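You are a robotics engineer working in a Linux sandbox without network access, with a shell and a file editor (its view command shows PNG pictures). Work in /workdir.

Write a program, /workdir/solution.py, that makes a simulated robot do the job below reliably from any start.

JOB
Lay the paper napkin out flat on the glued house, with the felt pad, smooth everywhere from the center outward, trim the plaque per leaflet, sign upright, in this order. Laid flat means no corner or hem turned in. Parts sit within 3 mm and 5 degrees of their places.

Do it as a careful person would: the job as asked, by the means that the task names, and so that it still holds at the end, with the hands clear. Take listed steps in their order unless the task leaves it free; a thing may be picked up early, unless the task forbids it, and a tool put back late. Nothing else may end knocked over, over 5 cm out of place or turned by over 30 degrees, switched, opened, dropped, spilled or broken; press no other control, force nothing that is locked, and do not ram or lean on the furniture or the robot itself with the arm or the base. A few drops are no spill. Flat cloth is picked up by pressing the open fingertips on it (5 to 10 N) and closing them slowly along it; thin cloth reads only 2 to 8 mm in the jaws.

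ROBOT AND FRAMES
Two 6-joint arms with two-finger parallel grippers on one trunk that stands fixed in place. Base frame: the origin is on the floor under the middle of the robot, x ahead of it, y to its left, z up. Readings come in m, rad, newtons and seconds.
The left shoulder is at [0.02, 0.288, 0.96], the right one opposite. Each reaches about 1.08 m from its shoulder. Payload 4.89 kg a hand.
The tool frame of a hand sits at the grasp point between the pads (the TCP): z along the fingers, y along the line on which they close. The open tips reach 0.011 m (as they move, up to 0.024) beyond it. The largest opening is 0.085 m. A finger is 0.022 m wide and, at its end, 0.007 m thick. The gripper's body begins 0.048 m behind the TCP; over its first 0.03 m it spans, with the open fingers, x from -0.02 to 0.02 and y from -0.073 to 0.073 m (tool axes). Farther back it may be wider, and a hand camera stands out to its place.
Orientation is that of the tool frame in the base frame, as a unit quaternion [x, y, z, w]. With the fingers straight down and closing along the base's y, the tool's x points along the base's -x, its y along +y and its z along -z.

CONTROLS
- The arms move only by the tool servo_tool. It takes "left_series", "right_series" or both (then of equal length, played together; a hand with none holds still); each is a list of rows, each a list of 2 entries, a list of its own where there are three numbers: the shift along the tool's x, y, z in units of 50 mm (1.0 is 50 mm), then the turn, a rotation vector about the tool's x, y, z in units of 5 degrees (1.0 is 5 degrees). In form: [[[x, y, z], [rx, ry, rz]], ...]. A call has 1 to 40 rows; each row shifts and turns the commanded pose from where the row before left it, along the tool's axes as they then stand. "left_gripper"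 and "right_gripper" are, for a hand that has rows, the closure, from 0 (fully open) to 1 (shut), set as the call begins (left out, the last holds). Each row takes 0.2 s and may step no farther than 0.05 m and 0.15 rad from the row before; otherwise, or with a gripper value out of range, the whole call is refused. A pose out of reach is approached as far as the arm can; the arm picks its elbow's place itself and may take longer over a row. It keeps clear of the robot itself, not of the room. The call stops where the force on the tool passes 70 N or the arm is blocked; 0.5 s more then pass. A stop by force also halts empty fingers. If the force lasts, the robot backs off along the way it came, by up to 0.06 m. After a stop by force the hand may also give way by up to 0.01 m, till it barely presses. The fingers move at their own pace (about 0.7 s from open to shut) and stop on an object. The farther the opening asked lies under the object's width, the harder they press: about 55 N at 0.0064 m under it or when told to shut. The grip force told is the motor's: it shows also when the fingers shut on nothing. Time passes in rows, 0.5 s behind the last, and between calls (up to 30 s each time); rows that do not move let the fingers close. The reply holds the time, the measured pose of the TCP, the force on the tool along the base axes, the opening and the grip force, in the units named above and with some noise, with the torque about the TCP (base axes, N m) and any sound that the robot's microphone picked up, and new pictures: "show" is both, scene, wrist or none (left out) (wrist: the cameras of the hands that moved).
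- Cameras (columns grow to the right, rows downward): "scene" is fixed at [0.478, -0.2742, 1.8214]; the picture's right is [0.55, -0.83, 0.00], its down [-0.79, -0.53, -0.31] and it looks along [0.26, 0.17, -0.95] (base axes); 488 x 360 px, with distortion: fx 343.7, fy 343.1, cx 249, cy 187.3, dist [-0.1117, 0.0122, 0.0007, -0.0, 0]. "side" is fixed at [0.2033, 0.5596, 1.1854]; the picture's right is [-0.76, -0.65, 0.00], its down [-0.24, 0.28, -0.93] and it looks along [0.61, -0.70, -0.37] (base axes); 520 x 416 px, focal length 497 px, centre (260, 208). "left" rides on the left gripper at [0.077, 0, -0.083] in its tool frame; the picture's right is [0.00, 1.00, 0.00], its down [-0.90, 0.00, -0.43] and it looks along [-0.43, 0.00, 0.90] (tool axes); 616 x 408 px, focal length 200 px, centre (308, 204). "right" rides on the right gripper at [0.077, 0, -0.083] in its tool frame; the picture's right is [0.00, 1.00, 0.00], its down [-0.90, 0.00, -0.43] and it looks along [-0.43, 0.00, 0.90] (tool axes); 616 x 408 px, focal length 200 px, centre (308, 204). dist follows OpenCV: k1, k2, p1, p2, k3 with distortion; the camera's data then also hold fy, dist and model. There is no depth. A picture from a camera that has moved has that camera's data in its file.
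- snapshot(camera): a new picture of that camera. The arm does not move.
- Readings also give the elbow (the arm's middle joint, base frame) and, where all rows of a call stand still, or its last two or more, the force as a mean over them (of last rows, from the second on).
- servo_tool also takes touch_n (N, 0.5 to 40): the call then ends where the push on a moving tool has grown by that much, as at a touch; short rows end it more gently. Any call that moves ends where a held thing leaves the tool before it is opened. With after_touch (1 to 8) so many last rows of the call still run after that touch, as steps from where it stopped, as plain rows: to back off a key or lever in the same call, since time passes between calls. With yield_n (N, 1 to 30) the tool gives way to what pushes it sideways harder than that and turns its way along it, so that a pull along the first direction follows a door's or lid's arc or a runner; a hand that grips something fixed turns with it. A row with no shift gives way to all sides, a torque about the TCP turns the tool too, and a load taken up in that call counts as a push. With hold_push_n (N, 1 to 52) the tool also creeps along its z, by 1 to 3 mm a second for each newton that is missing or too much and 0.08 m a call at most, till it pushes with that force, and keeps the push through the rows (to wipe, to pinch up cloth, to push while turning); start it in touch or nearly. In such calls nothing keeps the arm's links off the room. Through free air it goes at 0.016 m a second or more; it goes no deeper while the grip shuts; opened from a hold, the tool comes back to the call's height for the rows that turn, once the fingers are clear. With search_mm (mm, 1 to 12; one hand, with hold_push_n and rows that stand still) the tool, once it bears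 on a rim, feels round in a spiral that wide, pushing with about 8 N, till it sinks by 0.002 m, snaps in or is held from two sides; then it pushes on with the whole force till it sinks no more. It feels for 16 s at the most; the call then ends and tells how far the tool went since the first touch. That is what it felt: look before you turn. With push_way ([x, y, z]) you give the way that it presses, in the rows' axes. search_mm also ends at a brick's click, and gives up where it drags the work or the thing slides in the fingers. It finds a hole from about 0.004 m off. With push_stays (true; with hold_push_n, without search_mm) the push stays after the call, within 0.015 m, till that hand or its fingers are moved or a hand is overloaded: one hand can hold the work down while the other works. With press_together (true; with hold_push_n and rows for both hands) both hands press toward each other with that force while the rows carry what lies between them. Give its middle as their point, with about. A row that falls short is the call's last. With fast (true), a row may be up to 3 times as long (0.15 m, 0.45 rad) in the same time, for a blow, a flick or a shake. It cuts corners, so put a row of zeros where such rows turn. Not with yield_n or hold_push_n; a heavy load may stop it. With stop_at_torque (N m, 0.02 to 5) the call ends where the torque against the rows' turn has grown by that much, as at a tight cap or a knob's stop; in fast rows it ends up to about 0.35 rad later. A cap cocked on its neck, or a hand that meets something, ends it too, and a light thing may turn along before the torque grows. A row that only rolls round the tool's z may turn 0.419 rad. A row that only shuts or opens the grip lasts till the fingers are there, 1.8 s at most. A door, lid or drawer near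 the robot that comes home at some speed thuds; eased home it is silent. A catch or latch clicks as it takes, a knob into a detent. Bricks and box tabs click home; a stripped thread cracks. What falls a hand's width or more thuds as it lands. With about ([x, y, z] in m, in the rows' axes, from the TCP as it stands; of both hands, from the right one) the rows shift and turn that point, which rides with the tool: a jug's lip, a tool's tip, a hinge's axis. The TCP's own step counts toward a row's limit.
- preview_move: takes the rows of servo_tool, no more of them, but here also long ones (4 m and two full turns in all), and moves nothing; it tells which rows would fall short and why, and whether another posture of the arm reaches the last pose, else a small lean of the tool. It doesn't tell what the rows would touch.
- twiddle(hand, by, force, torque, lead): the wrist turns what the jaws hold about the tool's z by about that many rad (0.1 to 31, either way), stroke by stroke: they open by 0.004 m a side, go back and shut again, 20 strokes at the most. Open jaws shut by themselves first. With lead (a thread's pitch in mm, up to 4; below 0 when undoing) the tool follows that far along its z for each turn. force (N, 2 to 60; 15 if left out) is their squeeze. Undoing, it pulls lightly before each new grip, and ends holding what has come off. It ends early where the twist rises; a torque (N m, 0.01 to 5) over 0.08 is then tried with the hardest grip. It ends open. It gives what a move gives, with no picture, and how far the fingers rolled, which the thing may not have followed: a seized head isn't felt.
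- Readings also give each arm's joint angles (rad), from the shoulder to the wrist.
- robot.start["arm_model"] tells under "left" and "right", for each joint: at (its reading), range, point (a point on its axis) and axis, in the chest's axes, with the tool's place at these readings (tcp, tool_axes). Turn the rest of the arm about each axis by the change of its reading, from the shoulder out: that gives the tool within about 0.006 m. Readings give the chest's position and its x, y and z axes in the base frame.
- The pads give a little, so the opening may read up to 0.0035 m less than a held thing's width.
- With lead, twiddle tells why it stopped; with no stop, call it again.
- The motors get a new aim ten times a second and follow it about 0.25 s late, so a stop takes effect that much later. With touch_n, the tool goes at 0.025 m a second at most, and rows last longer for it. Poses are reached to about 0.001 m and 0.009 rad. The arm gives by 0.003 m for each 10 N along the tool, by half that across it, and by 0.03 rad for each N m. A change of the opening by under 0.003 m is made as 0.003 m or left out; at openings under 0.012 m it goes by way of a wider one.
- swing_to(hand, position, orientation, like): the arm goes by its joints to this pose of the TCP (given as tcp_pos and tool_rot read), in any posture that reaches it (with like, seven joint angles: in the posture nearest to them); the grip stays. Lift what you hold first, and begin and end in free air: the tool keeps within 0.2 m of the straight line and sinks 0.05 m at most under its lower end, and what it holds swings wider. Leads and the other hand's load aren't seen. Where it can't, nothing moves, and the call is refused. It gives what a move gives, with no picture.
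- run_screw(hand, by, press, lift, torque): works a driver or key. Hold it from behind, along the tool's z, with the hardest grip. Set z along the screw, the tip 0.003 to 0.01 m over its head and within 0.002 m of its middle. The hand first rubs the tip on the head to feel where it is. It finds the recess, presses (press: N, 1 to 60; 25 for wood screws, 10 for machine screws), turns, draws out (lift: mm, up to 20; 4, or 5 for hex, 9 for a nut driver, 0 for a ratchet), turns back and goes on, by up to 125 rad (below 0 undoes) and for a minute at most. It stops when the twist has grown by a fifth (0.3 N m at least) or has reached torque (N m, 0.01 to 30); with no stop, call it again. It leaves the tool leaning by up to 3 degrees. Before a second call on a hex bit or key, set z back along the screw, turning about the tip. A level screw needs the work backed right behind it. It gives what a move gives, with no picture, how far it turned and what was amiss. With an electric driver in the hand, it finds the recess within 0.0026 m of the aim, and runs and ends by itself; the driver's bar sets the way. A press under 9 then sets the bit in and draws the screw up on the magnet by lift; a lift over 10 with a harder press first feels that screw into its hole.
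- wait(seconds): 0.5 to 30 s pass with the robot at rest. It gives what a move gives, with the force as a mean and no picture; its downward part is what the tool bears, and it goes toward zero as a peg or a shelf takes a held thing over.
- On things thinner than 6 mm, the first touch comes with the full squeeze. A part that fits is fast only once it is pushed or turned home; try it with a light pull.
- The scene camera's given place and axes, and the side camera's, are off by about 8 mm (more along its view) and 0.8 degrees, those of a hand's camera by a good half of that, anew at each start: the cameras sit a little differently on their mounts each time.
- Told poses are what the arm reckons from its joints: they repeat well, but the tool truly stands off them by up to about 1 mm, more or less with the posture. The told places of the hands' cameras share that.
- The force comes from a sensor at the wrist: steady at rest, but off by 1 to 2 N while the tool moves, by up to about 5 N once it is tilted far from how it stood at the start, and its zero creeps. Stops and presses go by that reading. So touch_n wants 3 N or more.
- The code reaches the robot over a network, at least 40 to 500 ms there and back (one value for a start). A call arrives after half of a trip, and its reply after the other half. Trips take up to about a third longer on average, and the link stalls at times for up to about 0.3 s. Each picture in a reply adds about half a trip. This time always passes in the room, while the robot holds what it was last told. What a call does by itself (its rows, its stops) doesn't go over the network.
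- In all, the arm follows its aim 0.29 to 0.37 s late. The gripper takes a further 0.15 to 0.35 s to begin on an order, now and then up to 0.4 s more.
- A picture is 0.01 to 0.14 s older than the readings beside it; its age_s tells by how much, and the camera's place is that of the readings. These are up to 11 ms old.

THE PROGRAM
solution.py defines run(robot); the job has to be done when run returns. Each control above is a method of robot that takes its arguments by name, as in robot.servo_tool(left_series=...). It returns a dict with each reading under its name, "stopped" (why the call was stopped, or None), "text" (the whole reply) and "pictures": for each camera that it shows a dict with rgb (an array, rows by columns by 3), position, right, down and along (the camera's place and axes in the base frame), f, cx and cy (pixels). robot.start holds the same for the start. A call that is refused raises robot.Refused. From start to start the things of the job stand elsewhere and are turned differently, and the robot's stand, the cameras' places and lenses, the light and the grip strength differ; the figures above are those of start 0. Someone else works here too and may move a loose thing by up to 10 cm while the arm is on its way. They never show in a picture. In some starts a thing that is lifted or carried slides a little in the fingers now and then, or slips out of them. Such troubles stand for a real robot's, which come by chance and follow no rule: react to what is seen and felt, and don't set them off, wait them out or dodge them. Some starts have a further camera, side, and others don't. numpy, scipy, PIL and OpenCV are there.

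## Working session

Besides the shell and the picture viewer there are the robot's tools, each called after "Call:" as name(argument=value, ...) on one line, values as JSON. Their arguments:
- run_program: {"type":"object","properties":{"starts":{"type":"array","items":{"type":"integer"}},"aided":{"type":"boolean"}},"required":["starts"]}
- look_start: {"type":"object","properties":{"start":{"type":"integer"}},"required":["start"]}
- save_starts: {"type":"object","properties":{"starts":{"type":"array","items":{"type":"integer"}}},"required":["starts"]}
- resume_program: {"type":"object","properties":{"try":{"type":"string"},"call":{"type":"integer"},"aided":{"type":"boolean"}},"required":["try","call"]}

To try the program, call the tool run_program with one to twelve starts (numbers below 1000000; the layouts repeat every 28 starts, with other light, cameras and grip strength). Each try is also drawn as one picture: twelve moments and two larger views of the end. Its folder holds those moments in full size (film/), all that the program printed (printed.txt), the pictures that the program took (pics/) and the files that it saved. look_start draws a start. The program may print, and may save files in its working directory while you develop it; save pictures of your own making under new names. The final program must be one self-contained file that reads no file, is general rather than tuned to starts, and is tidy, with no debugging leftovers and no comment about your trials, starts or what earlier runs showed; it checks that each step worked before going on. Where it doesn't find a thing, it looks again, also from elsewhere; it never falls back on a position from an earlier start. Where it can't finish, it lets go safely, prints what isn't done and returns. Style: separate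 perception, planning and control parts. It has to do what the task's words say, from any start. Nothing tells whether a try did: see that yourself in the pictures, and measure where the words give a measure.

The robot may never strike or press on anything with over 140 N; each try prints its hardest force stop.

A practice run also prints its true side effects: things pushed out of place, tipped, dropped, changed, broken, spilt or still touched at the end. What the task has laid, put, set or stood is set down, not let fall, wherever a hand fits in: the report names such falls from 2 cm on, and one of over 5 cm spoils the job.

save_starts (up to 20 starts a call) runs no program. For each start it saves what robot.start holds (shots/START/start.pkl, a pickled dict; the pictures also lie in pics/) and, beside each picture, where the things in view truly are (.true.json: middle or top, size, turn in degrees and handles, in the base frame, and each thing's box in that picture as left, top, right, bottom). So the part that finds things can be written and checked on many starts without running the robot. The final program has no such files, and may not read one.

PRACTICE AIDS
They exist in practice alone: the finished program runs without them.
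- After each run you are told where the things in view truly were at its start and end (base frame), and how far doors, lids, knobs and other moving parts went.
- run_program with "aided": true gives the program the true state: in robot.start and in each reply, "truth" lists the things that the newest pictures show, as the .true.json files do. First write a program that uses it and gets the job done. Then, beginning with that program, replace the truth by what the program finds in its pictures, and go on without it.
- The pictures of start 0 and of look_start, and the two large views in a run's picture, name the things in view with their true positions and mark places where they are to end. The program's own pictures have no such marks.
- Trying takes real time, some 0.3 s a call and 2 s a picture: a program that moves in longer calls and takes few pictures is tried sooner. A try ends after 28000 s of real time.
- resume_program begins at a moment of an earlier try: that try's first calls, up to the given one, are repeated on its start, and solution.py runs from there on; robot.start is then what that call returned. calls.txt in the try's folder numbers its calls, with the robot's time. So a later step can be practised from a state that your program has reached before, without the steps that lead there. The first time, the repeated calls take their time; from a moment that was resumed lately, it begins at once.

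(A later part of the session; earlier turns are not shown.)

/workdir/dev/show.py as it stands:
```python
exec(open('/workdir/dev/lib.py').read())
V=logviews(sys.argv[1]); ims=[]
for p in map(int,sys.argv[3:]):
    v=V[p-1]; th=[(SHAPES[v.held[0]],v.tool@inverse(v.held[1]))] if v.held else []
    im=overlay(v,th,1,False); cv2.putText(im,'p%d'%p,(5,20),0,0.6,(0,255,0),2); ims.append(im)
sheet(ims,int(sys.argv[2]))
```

```bash
cd /workdir && grep -v -e ' there ' -e ' dab ' -e '  true' $(ls -d runs/* | tail -1)/notes.txt | cut -c1-220
```

```text
  30 p11 calib left 0.71 [0.9 0.3 0.0 yaw0.1 tilt0]
  55 p16 calib right 0.60 [0.7 -1.2 0.0 yaw0.1 tilt0]
  70 p17 locate napkin [('0.82', '[1.0 0.1 0.0 yaw0.2 tiltNone]'), ('0.32', '[-85.2 0.1 0.0 yaw-179.8 tiltNone]')]
  90 p19 pinch left 0.0018 [-0.1 -0.6  1.2] rot0.4 F[-0.8  0.6  5.1] 
  92 p20 lifted 0.0018 nap d[-203.6  -30.1] rot1 L[-37 -11  -5  -1] z[42 61 60 56] top86 open0.85
  95 p21 over 0.0018 nap d[-1.  -9.3] rot2 L[-46 -12  -3  -5] z[45 57 51 50] top86 open0.82
  98 p22 low 0.0018 nap d[ 7.9 -6.3] rot-9 L[-29  -3  -6   2] z[ 0  9 -2  0] top21 open0.97
 108 p23 follow left 0.55 (0.2 0.0 0.0 | 0.0 0.0 0.0) [0.9 0.1 0.0 yaw0.1 tilt0] nap d[ 3.5 -3.5] rot-3 L[-11  -2   0   0] z[ 0 14  0  0] top16 open1.0
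 111 p24 locate felt pad [('0.57', '[0.5 0.9 0.0 yaw0.5 tilt0]')]
 111 p24 fetch felt pad left Grip(x=0, y=0, yaw=0, width=28, tips=4, cost=0.0) lean -0 cost 0.0 
 122 p26 STOP stopped in row 5 (left hand): the held thing left the tool; the commanded pose is now the measured one
 122 p26 gentle 26.90 0.0367 0.0
 126 p26 STOP stopped in row 5 (left hand): the held thing left the tool; the commanded pose is now the measured one
 126 p26 gentle 26.75 0.0357 1.7
 126 p26 grip 0.0357 1.7
 134 p27 locate felt pad [('0.60', '[0.6 1.0 0.0 yaw1.1 tilt0]')]
 134 p27 fetch felt pad left Grip(x=0, y=0, yaw=0, width=28, tips=4, cost=0.0) lean -0 cost 0.0 
 145 p29 gentle 26.90 0.028 2.9
 145 p29 grip 0.028 2.9
 147 p30 held felt pad 0.29 0.44 (5.4 1.7 0.0 | -0.0 -0.0 0.5) (4.9 1.1 -4.8 | -0.3 0.8 -0.7)
 152 p31 held felt pad 0.49 0.61 (-0.1 0.3 -0.0 | 0.0 0.0 0.8) (4.6 0.2 -1.3 | -0.0 -12.0 0.6)
 301 p32 patted nap d[ 5.4 25.8] rot-74 L[ -9 -19 -24 -29] z[1 5 6 3] top26 open0.81
 308 p33 held felt pad 0.67 0.83 (-2.9 0.5 -0.0 | -0.0 -0.0 0.2) (-1.8 0.5 -0.6 | 0.1 -2.1 -0.0)
 320 p34 hold [0.6 0.2 0.1] rot0.6 F[-0.7  2.3  6.1]  nap d[ 5.4 25.8] rot-74 L[ -9 -19 -24 -29] z[1 5 5 3] top24 open0.82
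 329 p35 stroke [-44.   -3.5] [ 0.5 -0.7 -7.8] rot0.2 F[ 0.3 -0.4  3.9]  19.9 [0.  2.1 5.8] nap d[ 5.  27.6] rot-78 L[-15 -23 -44 -34] z[ 5 20  4 14] top24 open0.67
 337 p36 stroke [-44. -27.] [ 0.6  0.  -7.7] rot0.3 F[0.1 0.3 2. ]  20.0 [0.  2.4 6.5] nap d[ 4.5 24.3] rot-82 L[-11 -16 -48 -36] z[ 7  6  6 14] top25 open0.67
 346 p37 stroke [-44.  20.] [-0.2 -0.6 -7.5] rot0.2 F[-1.3 -0.8  3.8]  20.1 [0.8 2.5 6.2] nap d[ 4.6 28.4] rot-79 L[-21 -18 -54 -28] z[ 5 11  7 15] top26 open0.59
 356 p38 stroke [-44.  -50.5] [ 0.8 -0.1 -7.9] rot0.6 F[2.3 0.9 1.9]  19.4 [1.2 1.8 6.4] nap d[ 3.7 27.8] rot-79 L[-20 -17 -54 -29] z[ 9  5  7 14] top27 open0.61
 365 p38 STOP stopped in row 18 (left hand): the force on the tool passed its limit at 70 N (the readings are from after the stop); the commanded pose is now the measured one
```

```bash
cd /workdir && grep -e ' there ' -e '  true' runs/049*/notes.txt | cut -c1-150; grep dab runs/049*/notes.txt | head -4; python3 dev/show.py '049*' 3 20 22 23 29 30 31
```

```text
  72 p18 there napkin 0.78 (-0.6 0.2 0.0 | 0.0 0.0 0.2) [1.2 0.7 0.0 yaw0.4 tiltNone]
  74 p19 there napkin 0.76 (0.1 -0.3 0.0 | 0.0 0.0 0.1) [0.9 0.6 0.0 yaw0.5 tiltNone]
 116 p25 there felt pad 0.53 (-2.2 -0.5 0.0 | 0.0 0.0 -1.0) [2.6 0.1 0.0 yaw-0.4 tilt0]
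 119 p26 there felt pad 0.52 (0.2 0.2 0.0 | 0.0 0.0 -0.2) [2.3 0.1 0.0 yaw-0.6 tilt0]
 139 p28 there felt pad 0.62 (2.0 -0.2 0.0 | 0.0 0.0 -0.9) [-0.8 2.3 0.0 yaw0.2 tilt0]
 143 p29 there felt pad 0.51 (-2.0 -0.5 0.0 | 0.0 0.0 -0.1) [1.1 1.5 0.0 yaw0.1 tilt0]
 147 p30   true [-1.6 3.4 -4.5 yaw-0.6 tilt0]
 152 p31   true [10.0 -0.2 -5.9 yaw-0.4 tilt1]
 308 p33   true [-4.2 -0.1 -7.7 yaw-0.1 tilt0]
 157 p31 dab [  0. -12.] [-0.  -1.1 -7. ] rot0.6 F[-0.2 -1.2  6.2]  19.8
 164 p31 dab [ 22.  -19.5] [ 0.4 -0.9 -7.4] rot0.2 F[-1.  -1.2  8.3]  19.4
 171 p31 dab [-22.  -19.5] [ 1.8 -0.8 -7.2] rot0.1 F[ 2.  -0.4  7.3]  19.6
 178 p31 dab [22.  4.] [ 0.2  0.  -7.2] rot0.3 F[-1.2  0.9  5.7]  19.9
```

View /workdir/v/a.png

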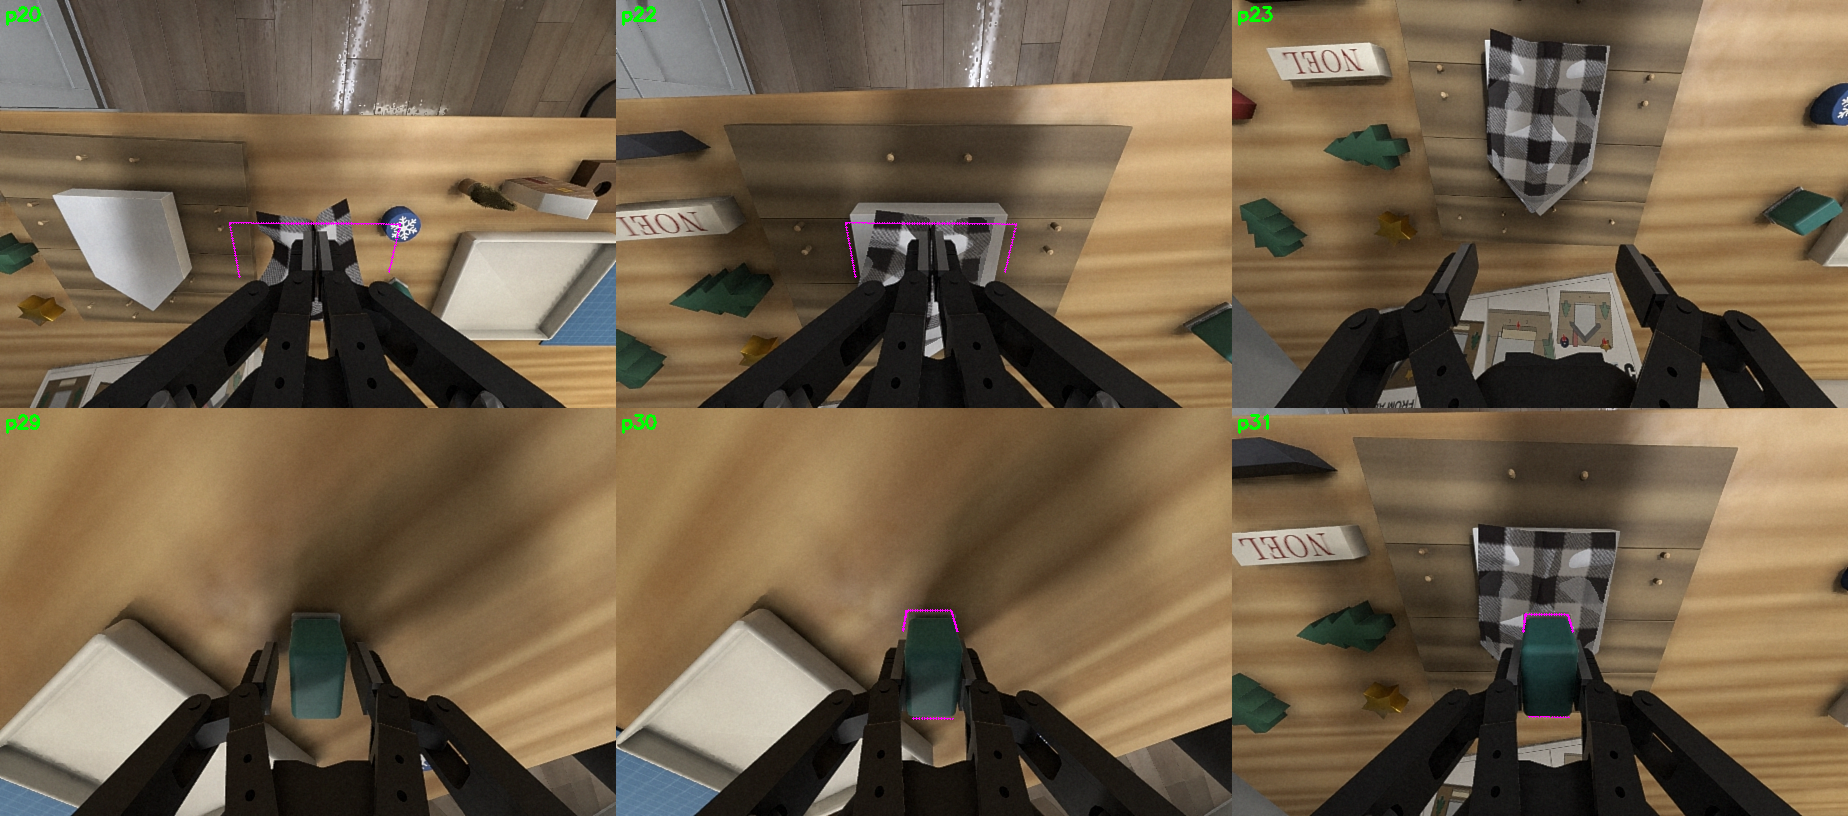

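```bash
cd /workdir && ls && wc -l src/*.py dev/*.py && cat src/a_head.py src/b_kit.py
```

```text
dev
exp
pics
runs
shots
solution.py
src
start0
tools
v
  127 src/a_head.py
  148 src/b_kit.py
  426 src/c_see.py
   54 src/d_kin.py
  268 src/e_plan.py
  118 src/f_arm.py
  209 src/g_work.py
  114 src/h_paper.py
   55 src/i_trim.py
   41 dev/collect.py
   17 dev/data.py
   51 dev/debug.py
   49 dev/lib.py
    4 dev/run_paper.py
    6 dev/run_parts.py
    6 dev/show.py
    5 dev/t1.py
   11 dev/t2.py
   22 dev/t3.py
    8 dev/t4.py
   22 dev/t5.py
   14 dev/t6.py
   22 dev/t7.py
   12 dev/t8.py
   11 dev/t9.py
   41 dev/t_col.py
   11 dev/t_kin.py
 1872 total
"""Lay and smooth the napkin on the plaque's house, then trim the plaque per leaflet.

The file has five parts: the kit and the hand as known beforehand, geometry, perception,
planning and control. Lengths are in metres and angles in degrees unless told otherwise.
A pose is a 4 x 4 matrix in the robot's base frame.
"""
import itertools
from dataclasses import dataclass, field, replace
from functools import cached_property

import cv2
import numpy as np
from scipy import ndimage
from scipy.spatial import cKDTree
from scipy.spatial.transform import Rotation

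MM = 0.001
UP = np.array([0.0, 0.0, 1.0])


class Trouble(Exception):
    """A step could not be done."""


class Dropped(Trouble):
    """A thing has left the hand that held it."""


# ======================================================================================
# Geometry
# ======================================================================================

def pose_of(position=(0, 0, 0), rotation=np.eye(3)):
    pose = np.eye(4)
    pose[:3, :3], pose[:3, 3] = rotation, position
    return pose


def turned(vector):
    """The rotation matrix of a rotation vector in radians."""
    return cv2.Rodrigues(np.asarray(vector, float))[0]


def turn_of(rotation):
    """The rotation vector of a rotation matrix, in radians."""
    return Rotation.from_matrix(rotation[:3, :3]).as_rotvec()


def upright(x=0.0, y=0.0, z=0.0, yaw=0.0):
    return pose_of((x, y, z), turned(np.radians(yaw) * UP))


def yaw_of(pose):
    return np.degrees(np.arctan2(pose[1, 0], pose[0, 0]))


def tilt_of(pose):
    return np.degrees(np.arccos(np.clip(pose[2, 2], -1, 1)))


def inverse(pose):
    return pose_of(-pose[:3, :3].T @ pose[:3, 3], pose[:3, :3].T)


def transform(pose, points):
    return np.asarray(points) @ pose[:3, :3].T + pose[:3, 3]


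def shifted(pose, shift):
    return pose_of(pose[:3, 3] + shift, pose[:3, :3])


def raised(pose, height):
    return shifted(pose, height * UP)


def nudged(pose, step):
    """The pose after a shift and a turn (radians) in its own axes."""
    return pose @ pose_of(step[:3], turned(step[3:6]))


def distance(a, b):
    return np.linalg.norm(a[:3, 3] - b[:3, 3])


def angle_between(a, b):
    return np.degrees(np.linalg.norm(turn_of(a[:3, :3].T @ b[:3, :3])))


def unit(vector):
    return vector / np.linalg.norm(vector, axis=-1, keepdims=True)


def at_height(points, z):
    return np.column_stack([points, np.broadcast_to(z, len(points))])


def hand_down(yaw, lean=0.0):
    """Tool axes with the fingers down and the camera behind them as seen along the yaw.

    With a lean the fingers point that much forward and the camera comes down.
    """
    lean = turned([0, -np.radians(lean), 0])
    return turned(np.radians(yaw) * UP) @ lean @ np.diag([-1.0, 1.0, -1.0])


def leaning(direction, angle):
    """The rotation that swings what points down toward a level direction."""
    return turned(np.radians(angle) * unit(np.cross([*direction[:2], 0], UP)))


def along_outline(outline, spacing):
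    """Points round a polygon: its corners, and more between them so that none is far from the next."""
    return np.vstack([np.linspace(a, b, int(np.linalg.norm(b - a) / spacing) + 1, endpoint=False)
                      for a, b in zip(outline, np.roll(outline, -1, axis=0))])


def outline_distance(outline, points):
    """Distance of points in the plane from a polygon, negative inside it."""
    sides = np.roll(outline, -1, axis=0) - outline
    offset = points[:, None] - outline
    along = np.clip((offset * sides).sum(2) / (sides ** 2).sum(1), 0, 1)
    gap = np.linalg.norm(offset - along[..., None] * sides, axis=2).min(1)
    spans = (offset[..., 1] < 0) != (offset[..., 1] < sides[:, 1])
    left = (sides[:, 0] * offset[..., 1] > sides[:, 1] * offset[..., 0]) == (sides[:, 1] > 0)
    return np.where((spans & left).sum(1) % 2, -gap, gap)


# ======================================================================================
# The kit, as the leaflet draws it, and the hand
# ======================================================================================

TABLE = 0.740
BOARD_TOP = 18 * MM
HOUSE_TOP = 38 * MM
PEG_HEIGHT = 8 * MM


def polygon(*corners):
    return np.array(corners, float) * MM


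def rectangle(length, width):
    x, y = length / 2, width / 2
    return polygon((-x, -y), (x, -y), (x, y), (-x, y))


def mirrored(*right_half):
    """A polygon from its right half, listed from the bottom up."""
    return polygon(*right_half, *[(-x, y) for x, y in reversed(right_half) if x])


def rosette(radii, count):
    angles = np.pi / 2 + 2 * np.pi * np.arange(count) / count
    return np.resize(radii, count)[:, None] * np.column_stack([np.cos(angles), np.sin(angles)]) * MM


@dataclass(frozen=True, eq=False)
class Shape:
    """A prism on its own xy plane that looks the same after `symmetry` turns about z."""
    name: str
    outline: np.ndarray
    height: float
    colour: str
    symmetry: int = 1
    base: float = 0.0

    @property
    def radius(self):
        return np.linalg.norm(self.outline, axis=1).max()

    @property
    def corners(self):
        return np.vstack([at_height(self.outline, self.base), at_height(self.outline, self.height)])

    @property
    def turns(self):
        return [upright(yaw=360 * k / self.symmetry) for k in range(self.symmetry)]

    @cached_property
    def top(self):
        """Points all over its top."""
        steps = np.arange(-self.radius, self.radius, max(4 * MM, self.radius / 25))
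        grid = np.stack(np.meshgrid(steps, steps), axis=-1).reshape(-1, 2)
        inner = grid[outline_distance(self.outline, grid) < 0]
        return at_height(np.vstack([inner, along_outline(self.outline, 3 * MM)]), self.height)


GABLE = mirrored((54, -84), (54, 24), (0, 84))
BOARD = Shape("board", rectangle(268.5, 278.5), BOARD_TOP, "board")
HOUSE = Shape("house", GABLE, HOUSE_TOP, "white", base=BOARD_TOP)
NAPKIN = Shape("napkin", GABLE, 0.5 * MM, "checked")
PAD = Shape("felt pad", rectangle(48, 28), 39 * MM, "teal", 2)
CHIMNEY = Shape("chimney", polygon((11, -38.5), (11, 38.5), (-11, 38.5), (-11, -14.5)),
                30 * MM, "red")
SLAT = Shape("roof slat", mirrored((42, -7), (57.5, 7)), 32 * MM, "dark")
TREE = Shape("tree", mirrored((8, -41), (8, -23), (25, -23), (11.5, 0), (19, 0), (8, 19), (13, 19),
                              (0, 41)), 26 * MM, "green")
STAR = Shape("star", rosette((26, 13), 10), 20 * MM, "gold", 5)
DISC = Shape("snowflake disc", rosette((21,), 36), 20 * MM, "blue", 6)
SIGN = Shape("sign", rectangle(100, 26), 20 * MM, "cream")
LETTERS = (polygon((-33, -8), (-33, 8), (-21, -8), (-21, 8)),
           polygon((-7.5, 8.5), (-13, 6), (-14.5, 0), (-13, -6), (-7.5, -8.5), (-2, -6), (-0.5, 0),
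                   (-2, 6), (-7.5, 8.5)),
           polygon((17, 8), (7.5, 8), (7.5, 0), (14, 0), (7.5, 0), (7.5, -8), (17, -8)),
           polygon((26, 8), (26, -8), (36, -8)))


def on_board(x, y, yaw=0.0):
    return upright(x * MM, y * MM, BOARD_TOP, yaw)


# The trimmings in the leaflet's order. Seen from above, the plaque's y points to the roof's ridge.
PLACES = ((CHIMNEY, on_board(47.1, 93)),
          (SLAT, on_board(34.8, 62.5, -48)), (SLAT, on_board(-34.8, 62.5, 48)),
          (TREE, on_board(102, -51)), (TREE, on_board(-102, -51)),
          (DISC, on_board(104, 98)), (STAR, on_board(-95, 98)),
          (SIGN, on_board(0, -120)))


@dataclass(frozen=True)
class Grip:
    """A way to take a thing, in its own axes and in millimetres."""
    x: float
    y: float
    yaw: float    # of the direction square to the line on which the fingers close
    width: float
    tips: float   # how high above its bottom the fingers end
    cost: float = 0.0


PINCH = Grip(0, -70, 90, 1.6, 0)
GRIPS = {PAD: [Grip(0, 0, 0, 28, 4)],
         CHIMNEY: [Grip(0, 10.5, 90, 22, 8)],
         SLAT: [Grip(x, 0, 0, 14, 22.5, abs(x) / 30) for x in (0, -32, 35)],
         TREE: [Grip(0, 4, 90, 38, 4), Grip(12.5, 9, 21.3, 68.7, 4, 1.5),
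                Grip(-12.5, 9, -21.3, 68.7, 4, 1.5)],
         STAR: [Grip(0, 4, 90, 49.5, 4)],
         DISC: [Grip(0, 0, yaw, 42, 4) for yaw in (0, 20, 40)],
         SIGN: [Grip(x, 0, 0, 26, 4, abs(x) / 15) for x in (0, -20, 20)]}

HANDS = ("left", "right")
FULL_OPENING = 85 * MM
CAMERA = np.array([77, 0, -83]) * MM


def other_hand(side):
    return HANDS[side == "left"]


def tip_reach(opening):
    """How far the fingertips stand beyond the TCP."""
    return np.interp(opening / MM, [0, 17, 25, 34, 42.5, 51, 59, 68, 77, 85],
                     [23.9, 24.3, 24.1, 23.4, 21.9, 20.6, 19.1, 16.8, 13.8, 10.9]) * MM


def hand_boxes(opening):
    """The hand as boxes in the tool frame, each by its low and high corner; finger pads first."""
    inner, tip = opening / 2 / MM, tip_reach(opening) / MM
    finger = [((-11, inner, tip - 38), (11, inner + 8, tip)),
              ((-11, inner, tip - 38), (11, inner + 13, tip - 10)),
              ((-14, inner, tip - 46), (14, inner + 18, tip - 34)),
              ((-14, inner, tip - 66), (14, inner + 31, tip - 45)),
              ((-20, 10 + max(inner - 25, 0), -95), (20, max(inner + 31, 66), tip - 60))]
    boxes = []
    for (x0, y0, z0), (x1, y1, z1) in finger:
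        boxes += [((x0, y0, z0), (x1, y1, z1)), ((x0, -y1, z0), (x1, -y0, z1))]
    boxes += [((-20, -30, -80), (20, 30, -58)), ((-36, -48, -200), (36, 48, -70)),
              ((-59, -25, -130), (-30, 25, -72)), ((38, -22, -125), (100, 22, -75))]
    return np.array(boxes, float) * MM


def box_corners(box):
    return np.array(list(itertools.product(*box.T)))
```

```bash
cd /workdir && cat src/c_see.py
```

```text
# ======================================================================================
# Perception
# ======================================================================================

@dataclass(eq=False)
class Eye:
    """What is learnt about one hand's camera: how it truly sits, and the tint it gives the table."""
    mount: np.ndarray
    error: np.ndarray = field(default_factory=lambda: np.eye(4))
    wood: np.ndarray = None


@dataclass(frozen=True)
class Area:
    """A rectangle in a plane, cut into square cells; rows run along y."""
    low: tuple
    high: tuple
    cell: float

    @classmethod
    def around(cls, centre, reach, cell):
        return cls(tuple(centre[:2] - reach), tuple(centre[:2] + reach), cell)

    @property
    def points(self):
        x, y = (np.arange(low, high + 1e-9, self.cell) for low, high in zip(self.low, self.high))
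        return np.stack(np.meshgrid(x, y), axis=-1)

    def index(self, points):
        return (np.asarray(points)[..., :2] - self.low) / self.cell


WORKTOP = Area((0.54, -0.72), (1.10, 0.56), 2 * MM)


def ramp(value, zero, one):
    return np.clip((value - zero) / (one - zero), 0, 1)


def likeness_of(colour, warm, yellow, light):
    """How much a tint (log red/green, log green/blue, log green, over the table's) is a colour."""
    grey = ramp(yellow, -0.14, -0.28) * ramp(warm, -0.50, -0.36)
    recipes = {
        "red": lambda: ramp(warm, 0.18, 0.48),
        "green": lambda: ramp(warm, -0.22, -0.44) * ramp(yellow, -0.30, -0.20),
        "teal": lambda: ramp(warm, -0.22, -0.46) * ramp(yellow, -0.08, -0.20) * ramp(yellow, -0.6, -0.45),
        "gold": lambda: ramp(yellow, 0.10, 0.34),
        "blue": lambda: ramp(yellow, -0.22, -0.44) * ramp(warm, 0.1, -0.1) * ramp(warm - yellow, -0.1, 0.1),
        "dark": lambda: np.maximum(grey * ramp(light, -0.25, -0.55), ramp(light, -1.15, -1.55))
        * ramp(abs(warm + 0.16), 0.34, 0.22),
        "cream": lambda: ramp(yellow, -0.12, -0.24) * ramp(warm, -0.42, -0.30) * ramp(light, -0.8, -0.45),
        "white": lambda: grey * ramp(warm, 0.02, -0.08) * ramp(light, -0.8, -0.45),
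        "checked": lambda: grey * ramp(warm, 0.1, 0.0) * ramp(yellow, -0.6, -0.48),
        "board": lambda: ramp(yellow + warm + 0.3 * light, -0.02, -0.32),
        "table": lambda: ramp(abs(yellow - 0.02), 0.20, 0.12) * ramp(abs(warm), 0.13, 0.08)
        * ramp(light - cv2.medianBlur(np.uint8(50 * light + 150), 31) / 50 + 3, -0.45, -0.30),
    }
    return recipes[colour]().astype(np.float32)


def camera_pose(picture):
    axes = np.column_stack([picture["right"], picture["down"], picture["along"]])
    return pose_of(picture["position"], Rotation.from_matrix(axes).as_matrix())


def sample(image, pixels):
    """The image's values at pixel coordinates, given as an array of rows of them."""
    return cv2.remap(image, (pixels - 0.5).astype(np.float32), None, cv2.INTER_LINEAR)


def fill(image, corners, value=1):
    cv2.fillPoly(image, [np.round(np.clip(corners, -4e3, 4e3) * 16).astype(np.int32)], value, shift=4)


class View:
    """One picture of a hand's camera."""

    def __init__(self, picture, eye, opening):
        self.eye, self.opening = eye, opening
        self.rgb = picture["rgb"].astype(np.float32)
        self.told = camera_pose(picture)
        self.focal, self.centre = picture["f"], np.array([picture["cx"], picture["cy"]])
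        logs = np.log(cv2.GaussianBlur(self.rgb, (0, 0), 0.7) + 8)
        self.tint = np.dstack([logs[..., 0] - logs[..., 1], logs[..., 1] - logs[..., 2], logs[..., 1]])
        self._likeness = {}

    @property
    def pose(self):
        return self.told @ self.eye.error

    @property
    def tool(self):
        return self.told @ inverse(self.eye.mount)

    def project(self, points):
        seen = transform(inverse(self.pose), points)
        return seen[..., :2] / np.maximum(seen[..., 2:], 1e-3) * self.focal + self.centre

    def clear(self, margin=3, blockers=()):
        """Where the picture isn't hidden by the hand or by any (shape, pose) of the blockers."""
        hand = np.zeros(self.rgb.shape[:2], np.uint8)
        hand[[0, -1]] = hand[:, [0, -1]] = 1
        for shape, pose in blockers:
            hand |= silhouette(shape, pose, self)
        for box in hand_boxes(self.opening)[:-2]:
            corners = box_corners(box)
            corners[:, 2] = np.maximum(corners[:, 2], -0.1)
            pixels = self.project(transform(self.tool, corners)).astype(np.float32)
            fill(hand, cv2.convexHull(pixels)[:, 0] - 0.5)
        return 1 - cv2.dilate(hand, np.ones((2 * margin + 1,) * 2, np.uint8))

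    def likeness(self, colour):
        if colour not in self._likeness:
            warm, yellow = np.moveaxis(self.tint[..., :2] - self.eye.wood, 2, 0)
            wood = (abs(warm) < 0.1) & (abs(yellow) < 0.15)
            light = self.tint[..., 2] - np.percentile(self.tint[wood, 2] if wood.any() else 5.0, 80)
            self._likeness[colour] = likeness_of(colour, warm, yellow, light)
        return self._likeness[colour]

    def pixels_of(self, area, plane):
        """Where the cells of an area in the xy plane of a pose lie in the picture."""
        points = area.points
        return self.project(transform(plane, np.dstack([points, np.zeros(points.shape[:2])])))


def table_tint(views):
    """The commonest tint on the worktop, which is that of the table's wood."""
    area = replace(WORKTOP, cell=5 * MM)
    tints = []
    for view in views:
        pixels = view.pixels_of(area, upright(z=TABLE))
        tints.append(sample(view.tint, pixels)[sample(view.clear(12), pixels) > 0][:, :2])
    tints = np.vstack(tints)
    tints = tints[tints.sum(1) > np.percentile(tints.sum(1), 40)]
    middle = np.median(tints, axis=0)
    return np.median(tints[np.linalg.norm(tints - middle, axis=1) < 0.1], axis=0)


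def draw_prism(image, pixels):
    """Fills the picture of a prism, given by its bottom corners and then its top corners."""
    bottom, top = np.split(pixels, 2)
    for face in (bottom, top, *np.stack([bottom, top, np.roll(top, 1, 0), np.roll(bottom, 1, 0)], 1)):
        fill(image, face)


def silhouette(shape, pose, view):
    mask = np.zeros(view.rgb.shape[:2], np.uint8)
    draw_prism(mask, view.project(transform(pose, shape.corners)) - 0.5)
    return mask


def contour(shape, pose, view, clear):
    """Points on the visible rim of a shape, with their pixels and the outward normals there."""
    eye = transform(inverse(pose), view.pose[:3, 3])
    here, ahead = shape.outline, np.roll(shape.outline, -1, axis=0)
    outward = unit(ahead - here) @ [[0, -1], [1, 0]]
    facing = ((eye[:2] - here) * outward).sum(1) > 0
    edges = []
    for a, b, normal, faces, last in zip(here, ahead, outward, facing, np.roll(facing, 1)):
        if faces != (eye[2] > shape.height):
            edges.append(([*a, shape.height], [*b, shape.height], [*-normal, -1]))
        if faces != (eye[2] < shape.base):
            edges.append(([*a, shape.base], [*b, shape.base], [*-normal, 1]))
        if faces != last:
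            edges.append(([*a, shape.base], [*a, shape.height], [*unit(b - a), 0]))
    points, along, inward = [], [], []
    for a, b, inside in np.array(edges):
        length = np.linalg.norm(b - a)
        count = int(length * view.focal / np.linalg.norm((a + b) / 2 - eye) / 2.5) + 1
        points.append(a + (np.arange(count)[:, None] + 0.5) / count * (b - a))
        along.append(np.tile((b - a) / length, (count, 1)))
        inward.append(np.tile(inside, (count, 1)))
    points, along, inward = (np.vstack(part) for part in (points, along, inward))
    pixels, ahead, within = (view.project(transform(pose, points + 0.1 * MM * step))
                             for step in (0, along, inward))
    normals = unit(ahead - pixels + 1e-9) @ [[0, -1], [1, 0]]
    normals *= -np.sign(((within - pixels) * normals).sum(1, keepdims=True))
    beside = np.stack([pixels, pixels + 2.5 * normals], axis=1)
    shown = sample(clear, beside).all(1) & (sample(silhouette(shape, pose, view), beside)[:, 1] == 0)
    return points[shown], pixels[shown], normals[shown]


def find_edges(view, colour, pixels, normals, search):
    """How far along each normal the colour ends, and how plainly. A short search is a fine one."""
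    step, side = 0.25, 10
    offsets = np.arange(-search - side * step, search + side * step + 0.01, step)
    line = pixels[:, None] + offsets[:, None] * normals[:, None]
    like = sample(view.likeness(colour), line)
    contrast = ndimage.correlate1d(like, np.r_[np.ones(side), 0, -np.ones(side)] / side, axis=1)
    if search > 2:
        plain = contrast * (1 - 0.4 * abs(offsets) / search)
    else:
        tones = sample(view.rgb, line)
        across = unit(tones[:, 4:side + 2].mean(1) - tones[:, -side - 2:-4].mean(1) + 1e-6)
        plain = -ndimage.gaussian_filter1d((tones * across[:, None]).sum(2), 2.0, axis=1, order=1)
    best = plain[:, side:-side].argmax(1) + side
    before, peak, after = (plain[np.arange(len(best)), best + k] for k in (-1, 0, 1))
    between = np.clip(0.5 * (before - after) / np.minimum(before - 2 * peak + after, -1e-6), -1, 1)
    return offsets[best] + step * between, ramp(contrast[np.arange(len(best)), best], 0.1, 0.4)


@dataclass
class Fit:
    pose: np.ndarray
    support: float  # the share of the visible rim that lies on an edge of the right colour
    length: float   # the visible rim, in points


# How far a thing may well be from where it is thought to be: three shifts, three turns in radians.
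ON_TABLE = np.array([20 * MM, 20 * MM, 0, 0, 0, 0.5])
LEVEL = np.array([3 * MM, 3 * MM, 0.2 * MM, 0.002, 0.002, 0.05])
SLID = np.array([6 * MM, 1 * MM, 6 * MM, 0.01, 0.2, 0.04])
KNOWN = np.array([1 * MM, 1 * MM, 0, 0, 0, 0.002])


def fit_pose(bodies, pose, views, spread=ON_TABLE, searches=(8, 4, 2, 2), axes=np.eye(3),
             calibrate=False, blockers=()):
    """Moves a rigid group of (shape, place in the group) till its rims lie on the pictures' edges.

    `spread` is how far it may well be off, in shifts along and turns (radians) about `axes`.
    With `calibrate`, the views are of one camera, and the way it sits is corrected too.
    `blockers` are (shape, pose) of things in front of the group.
    """
    spread = np.r_[spread, np.repeat([8 * MM, 0.015], 3) * calibrate, 0.4]
    total = np.zeros(13)
    for search in searches:
        matches, rim = [], 0
        for view in views:
            clear = view.clear(3, blockers)
            for shape, place in bodies:
                points, pixels, normals = contour(shape, pose @ place, view, clear)
                if len(points):
                    offsets, weights = find_edges(view, shape.colour, pixels, normals, search)
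                    edges = pixels + offsets[:, None] * normals
                    matches.append((view, transform(place, points), edges, normals, weights))
                    rim += len(points)
        if rim < 8:
            return Fit(pose, 0.0, rim)
        weights = np.concatenate([match[-1] for match in matches])
        for _ in range(4):
            misses, slopes = (np.concatenate(part) for part in
                              zip(*(edge_misses(pose, axes, *match[:-1]) for match in matches)))
            misses -= total[12]
            trust = weights / (1 + (misses / (0.3 * search)) ** 2)
            slopes = slopes * spread
            normal = slopes.T @ (slopes * trust[:, None]) + np.eye(13)
            pull = slopes.T @ (trust * misses) + total / np.maximum(spread, 1e-12)
            step = -np.linalg.solve(normal, pull) * spread
            total += step
            pose = pose_of(pose[:3, 3] + axes @ step[:3], turned(axes @ step[3:6]) @ pose[:3, :3])
            if calibrate:
                views[0].eye.error = nudged(views[0].eye.error, step[6:12])
    return Fit(pose, np.mean(weights * ramp(abs(misses), 1.3, 0.7)), rim)


def edge_misses(pose, axes, view, points, edges, normals):
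    """By how many pixels the points miss their edges, and how that changes with the unknowns."""
    arms = points @ pose[:3, :3].T
    seen = transform(inverse(view.pose), arms + pose[:3, 3])
    flat = seen[:, :2] / seen[:, 2:]
    misses = ((flat * view.focal + view.centre - edges) * normals).sum(1)
    in_camera = np.column_stack([normals, -(normals * flat).sum(1)]) * view.focal / seen[:, 2:]
    in_base = in_camera @ view.pose[:3, :3].T
    return misses, np.column_stack([in_base @ axes, np.cross(arms, in_base) @ axes, -in_camera,
                                    -np.cross(seen, in_camera), -np.ones(len(seen))])


def colour_map(colour, views, area, z):
    """The likeness to a colour on a level plane, from the views that look down on it best."""
    total = weight = 1e-9
    for view in views:
        pixels = view.pixels_of(area, upright(z=z))
        aside = np.linalg.norm(area.points - view.pose[:2, 3], axis=2) / (view.pose[2, 3] - z)
        share = sample(view.clear(), pixels) / (1 + aside ** 2) ** 5
        total, weight = total + share * sample(view.likeness(colour), pixels), weight + share
    return (total / weight * (weight > 1e-8)).astype(np.float32)


def covered(shape, pose, area, margin):
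    """The cells of an area that lie under a thing or within a margin of it."""
    mask = np.zeros(area.points.shape[:2], np.uint8)
    draw_prism(mask, area.index(transform(pose, shape.corners)))
    return cv2.distanceTransform(1 - mask, cv2.DIST_L2, 3) * area.cell <= margin


def stencil(shape, pose, cell):
    """Weights that answer to a shape's footprint and to its lack just round it."""
    corners = transform(pose, shape.corners)[:, :2] / cell
    half = int(abs(corners).max()) + 7
    inside = np.zeros((2 * half + 1,) * 2, np.uint8)
    draw_prism(inside, corners + half)
    gap = cv2.distanceTransform(1 - inside, cv2.DIST_L2, 3) * cell
    border = (gap > 2 * MM) & (gap < 10 * MM)
    return (inside / inside.sum() - border / border.sum()).astype(np.float32)


def sightings(shape, views, area, floor=TABLE, rest=np.eye(4), count=3, avoid=()):
    """The likeliest poses of a shape that lies in a given way on a floor, the best first.

    `avoid` holds the (shape, pose) of other things, which it is not to be mistaken for.
    """
    heights = transform(rest, shape.corners)[:, 2]
    evidence = colour_map(shape.colour, views, area, floor + (heights.min() + heights.max()) / 2)
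    yaws = np.arange(0, 360 / (shape.symmetry if tilt_of(rest) < 1 else 1), 8.0)
    answers = np.array([cv2.filter2D(evidence, -1, stencil(shape, upright(yaw=yaw) @ rest, area.cell),
                                     borderType=cv2.BORDER_CONSTANT) for yaw in yaws])
    best, points, found = answers.max(0), area.points, []
    for other, pose in avoid:
        best[covered(other, pose, area, 3 * MM)] = 0
    for _ in range(count):
        row, column = np.unravel_index(best.argmax(), best.shape)
        if best[row, column] < 0.25:
            break
        window = np.s_[max(row - 8, 0):row + 9, max(column - 8, 0):column + 9]
        by_yaw = answers[(slice(None), *window)].reshape(len(yaws), -1)
        peaks = by_yaw.max(1)
        peaks[peaks < ndimage.maximum_filter1d(peaks, 5, mode="wrap")] = 0
        starts = [upright(*points[window].reshape(-1, 2)[by_yaw[k].argmax()], floor, yaws[k])
                  for k in np.argsort(-peaks)[:4] if peaks[k] > 0.7 * peaks.max()]
        near = nearest_views(views, starts[0])
        fits = [fit_pose([(shape, rest)], start, near) for start in starts]
        fit = max(fits, key=lambda fit: fit.support)
        fit = Fit(fit.pose @ rest, fit.support * ramp(peaks.max(), -0.6, 1), fit.length)
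        if all(distance(fit.pose, other.pose) > 15 * MM for other in found):
            found.append(fit)
        best[covered(shape, starts[0] @ rest, area, 10 * MM)] = 0
    return sorted(found, key=lambda fit: -fit.support)


def find_things(views, plaque):
    """The likeliest pose of each loose thing that shows in the views, as (shape, pose)."""
    found = []
    for shape in (NAPKIN, PAD, CHIMNEY, STAR, DISC, SLAT, TREE, SIGN):
        count = max(sum(shape is part for part, _ in PLACES), 1)
        fits = sightings(shape, views, WORKTOP, count=count + 2, avoid=[(BOARD, plaque), *found])
        found += [(shape, fit.pose) for fit in fits[:count]]
    return found


def fit_held(shape, guess, view):
    """The pose of a thing in the fingers. It is taken to sit level unless it has plainly slid."""
    body, searches = [(shape, np.eye(4))], (12, 6, 3, 2, 2)
    level = fit_pose(body, guess, [view], LEVEL, searches, guess[:3, :3])
    slid = fit_pose(body, guess, [view], SLID, (20, 12, *searches), view.tool[:3, :3])
    note("held", shape.name, "%.2f %.2f" % (level.support, slid.support), brief(inverse(guess) @ level.pose), brief(inverse(guess) @ slid.pose))
    fit = slid if slid.support > level.support + 0.08 else level
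    return replace(fit, pose=read_marking(DISC, fit.pose, view)) if shape is DISC else fit


def nearest_views(views, pose, count=2):
    def remoteness(view):
        shown = sample(view.clear(10), view.project(pose[None, None, :3, 3]))[0, 0]
        return distance(view.pose, pose) + (not shown)
    return sorted(views, key=remoteness)[:count]


def top_face(shape, pose, view, area):
    """The green channel of a part's top, laid out in the part's own axes."""
    return sample(view.rgb[..., 1], view.pixels_of(area, pose @ upright(z=shape.height)))


def read_marking(shape, pose, view):
    """The pose turned so that the lettering or the snowflake stands upright in it."""
    if shape is SIGN:
        area = Area((-40 * MM, -10 * MM), (40 * MM, 10 * MM), 0.5 * MM)
        letters = np.zeros(area.points.shape[:2], np.float32)
        cv2.polylines(letters, [np.int32(area.index(stroke)) for stroke in LETTERS], False, 1, 3)
        letters = cv2.GaussianBlur(letters, (0, 0), 2)
        face = top_face(shape, pose, view, area)
        ink = cv2.GaussianBlur(face, (0, 0), 10) - face
        return pose @ upright(yaw=180 * ((ink * letters).sum() < (ink[::-1, ::-1] * letters).sum()))
    if shape is DISC:
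        area = Area.around(np.zeros(2), 17 * MM, 0.5 * MM)
        spots = area.points @ [1, 1j]
        ring = (abs(spots) > 12 * MM) & (abs(spots) < 16.5 * MM)
        light = top_face(shape, pose, view, area)[ring]
        arms = ((light - light.mean()) * unit_powers(spots[ring] / 1j, 6)).sum()
        return pose @ upright(yaw=np.degrees(np.angle(arms)) / 6)
    return pose


def unit_powers(numbers, power):
    return (numbers / abs(numbers)) ** power


def survey_clutter(views, known, plaque):
    """Points on top of whatever stands about besides the known things, and points of bare table.

    What hides the table from most views stands on it: if slim it is taken to be tall, if broad to
    be low, and behind the plaque it is the leaflet, which leans back. A cabinet adjoins the table's
    near right corner.
    """
    area = Area((0.48, -0.85), (1.20, 0.65), 5 * MM)
    levels = np.array([0, 10, 20]) * MM
    shown, bare = np.zeros((2, len(levels), *area.points.shape[:2]))
    for view in views:
        clear = view.clear(6, known)
        wood = cv2.erode(view.likeness("table"), np.ones((3, 3), np.uint8)) * clear
        for level, z in enumerate(levels):
            pixels = view.pixels_of(area, upright(z=TABLE + z))
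            shown[level] += sample(clear, pixels) > 0
            bare[level] += sample(wood, pixels) > 0.5
    x, y = np.moveaxis(area.points, 2, 0)
    front = x[0, first_rise(bare[0], shown[0], abs(y) < 0.45, axis=0)]
    end = y[first_rise(bare[0], shown[0], (x > front) & (x < 1.0), axis=1), 0]
    top = (x > front + 0.012) & (y > end + 0.012)
    hidden = (shown > 4 * bare) & top
    solid = hidden.all(0) & ndimage.binary_opening(hidden[0], np.ones((2, 2)))
    for shape, pose in known:
        solid &= ~covered(shape, pose, area, 22 * MM)
    broad = ndimage.binary_dilation(ndimage.binary_opening(solid, np.ones((7, 7))), iterations=4)
    heights = ndimage.binary_dilation(solid, iterations=2) * np.where(broad, 35 * MM, 70 * MM)
    behind = (x > plaque[0, 3] + 0.13) & (abs(y - plaque[1, 3]) < 0.36)
    leaflet = np.logical_or.accumulate(ndimage.binary_opening(solid & behind, np.ones((5, 3))), 1)
    heights[behind] = 1.5 * area.cell * np.cumsum(leaflet, axis=1)[behind]
    heights[(x < front + 0.03) & (y < end - 0.01)] = 0.175
    standing = (heights > 0) & (heights < 0.25)
    inland = (x > front + 0.06) & (y > end + 0.06) & (heights == 0)
    return at_height(area.points[standing], TABLE + heights[standing]), area.points[inland]


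def first_rise(bare, shown, within, axis):
    """The first column or row of a map at which the table's top begins."""
    share = (bare * within).sum(axis) / np.maximum((shown * within).sum(axis), 40)
    return np.argmax(ndimage.minimum_filter1d(share, 3) > 0.7 * np.percentile(share, 85)) - 1
```

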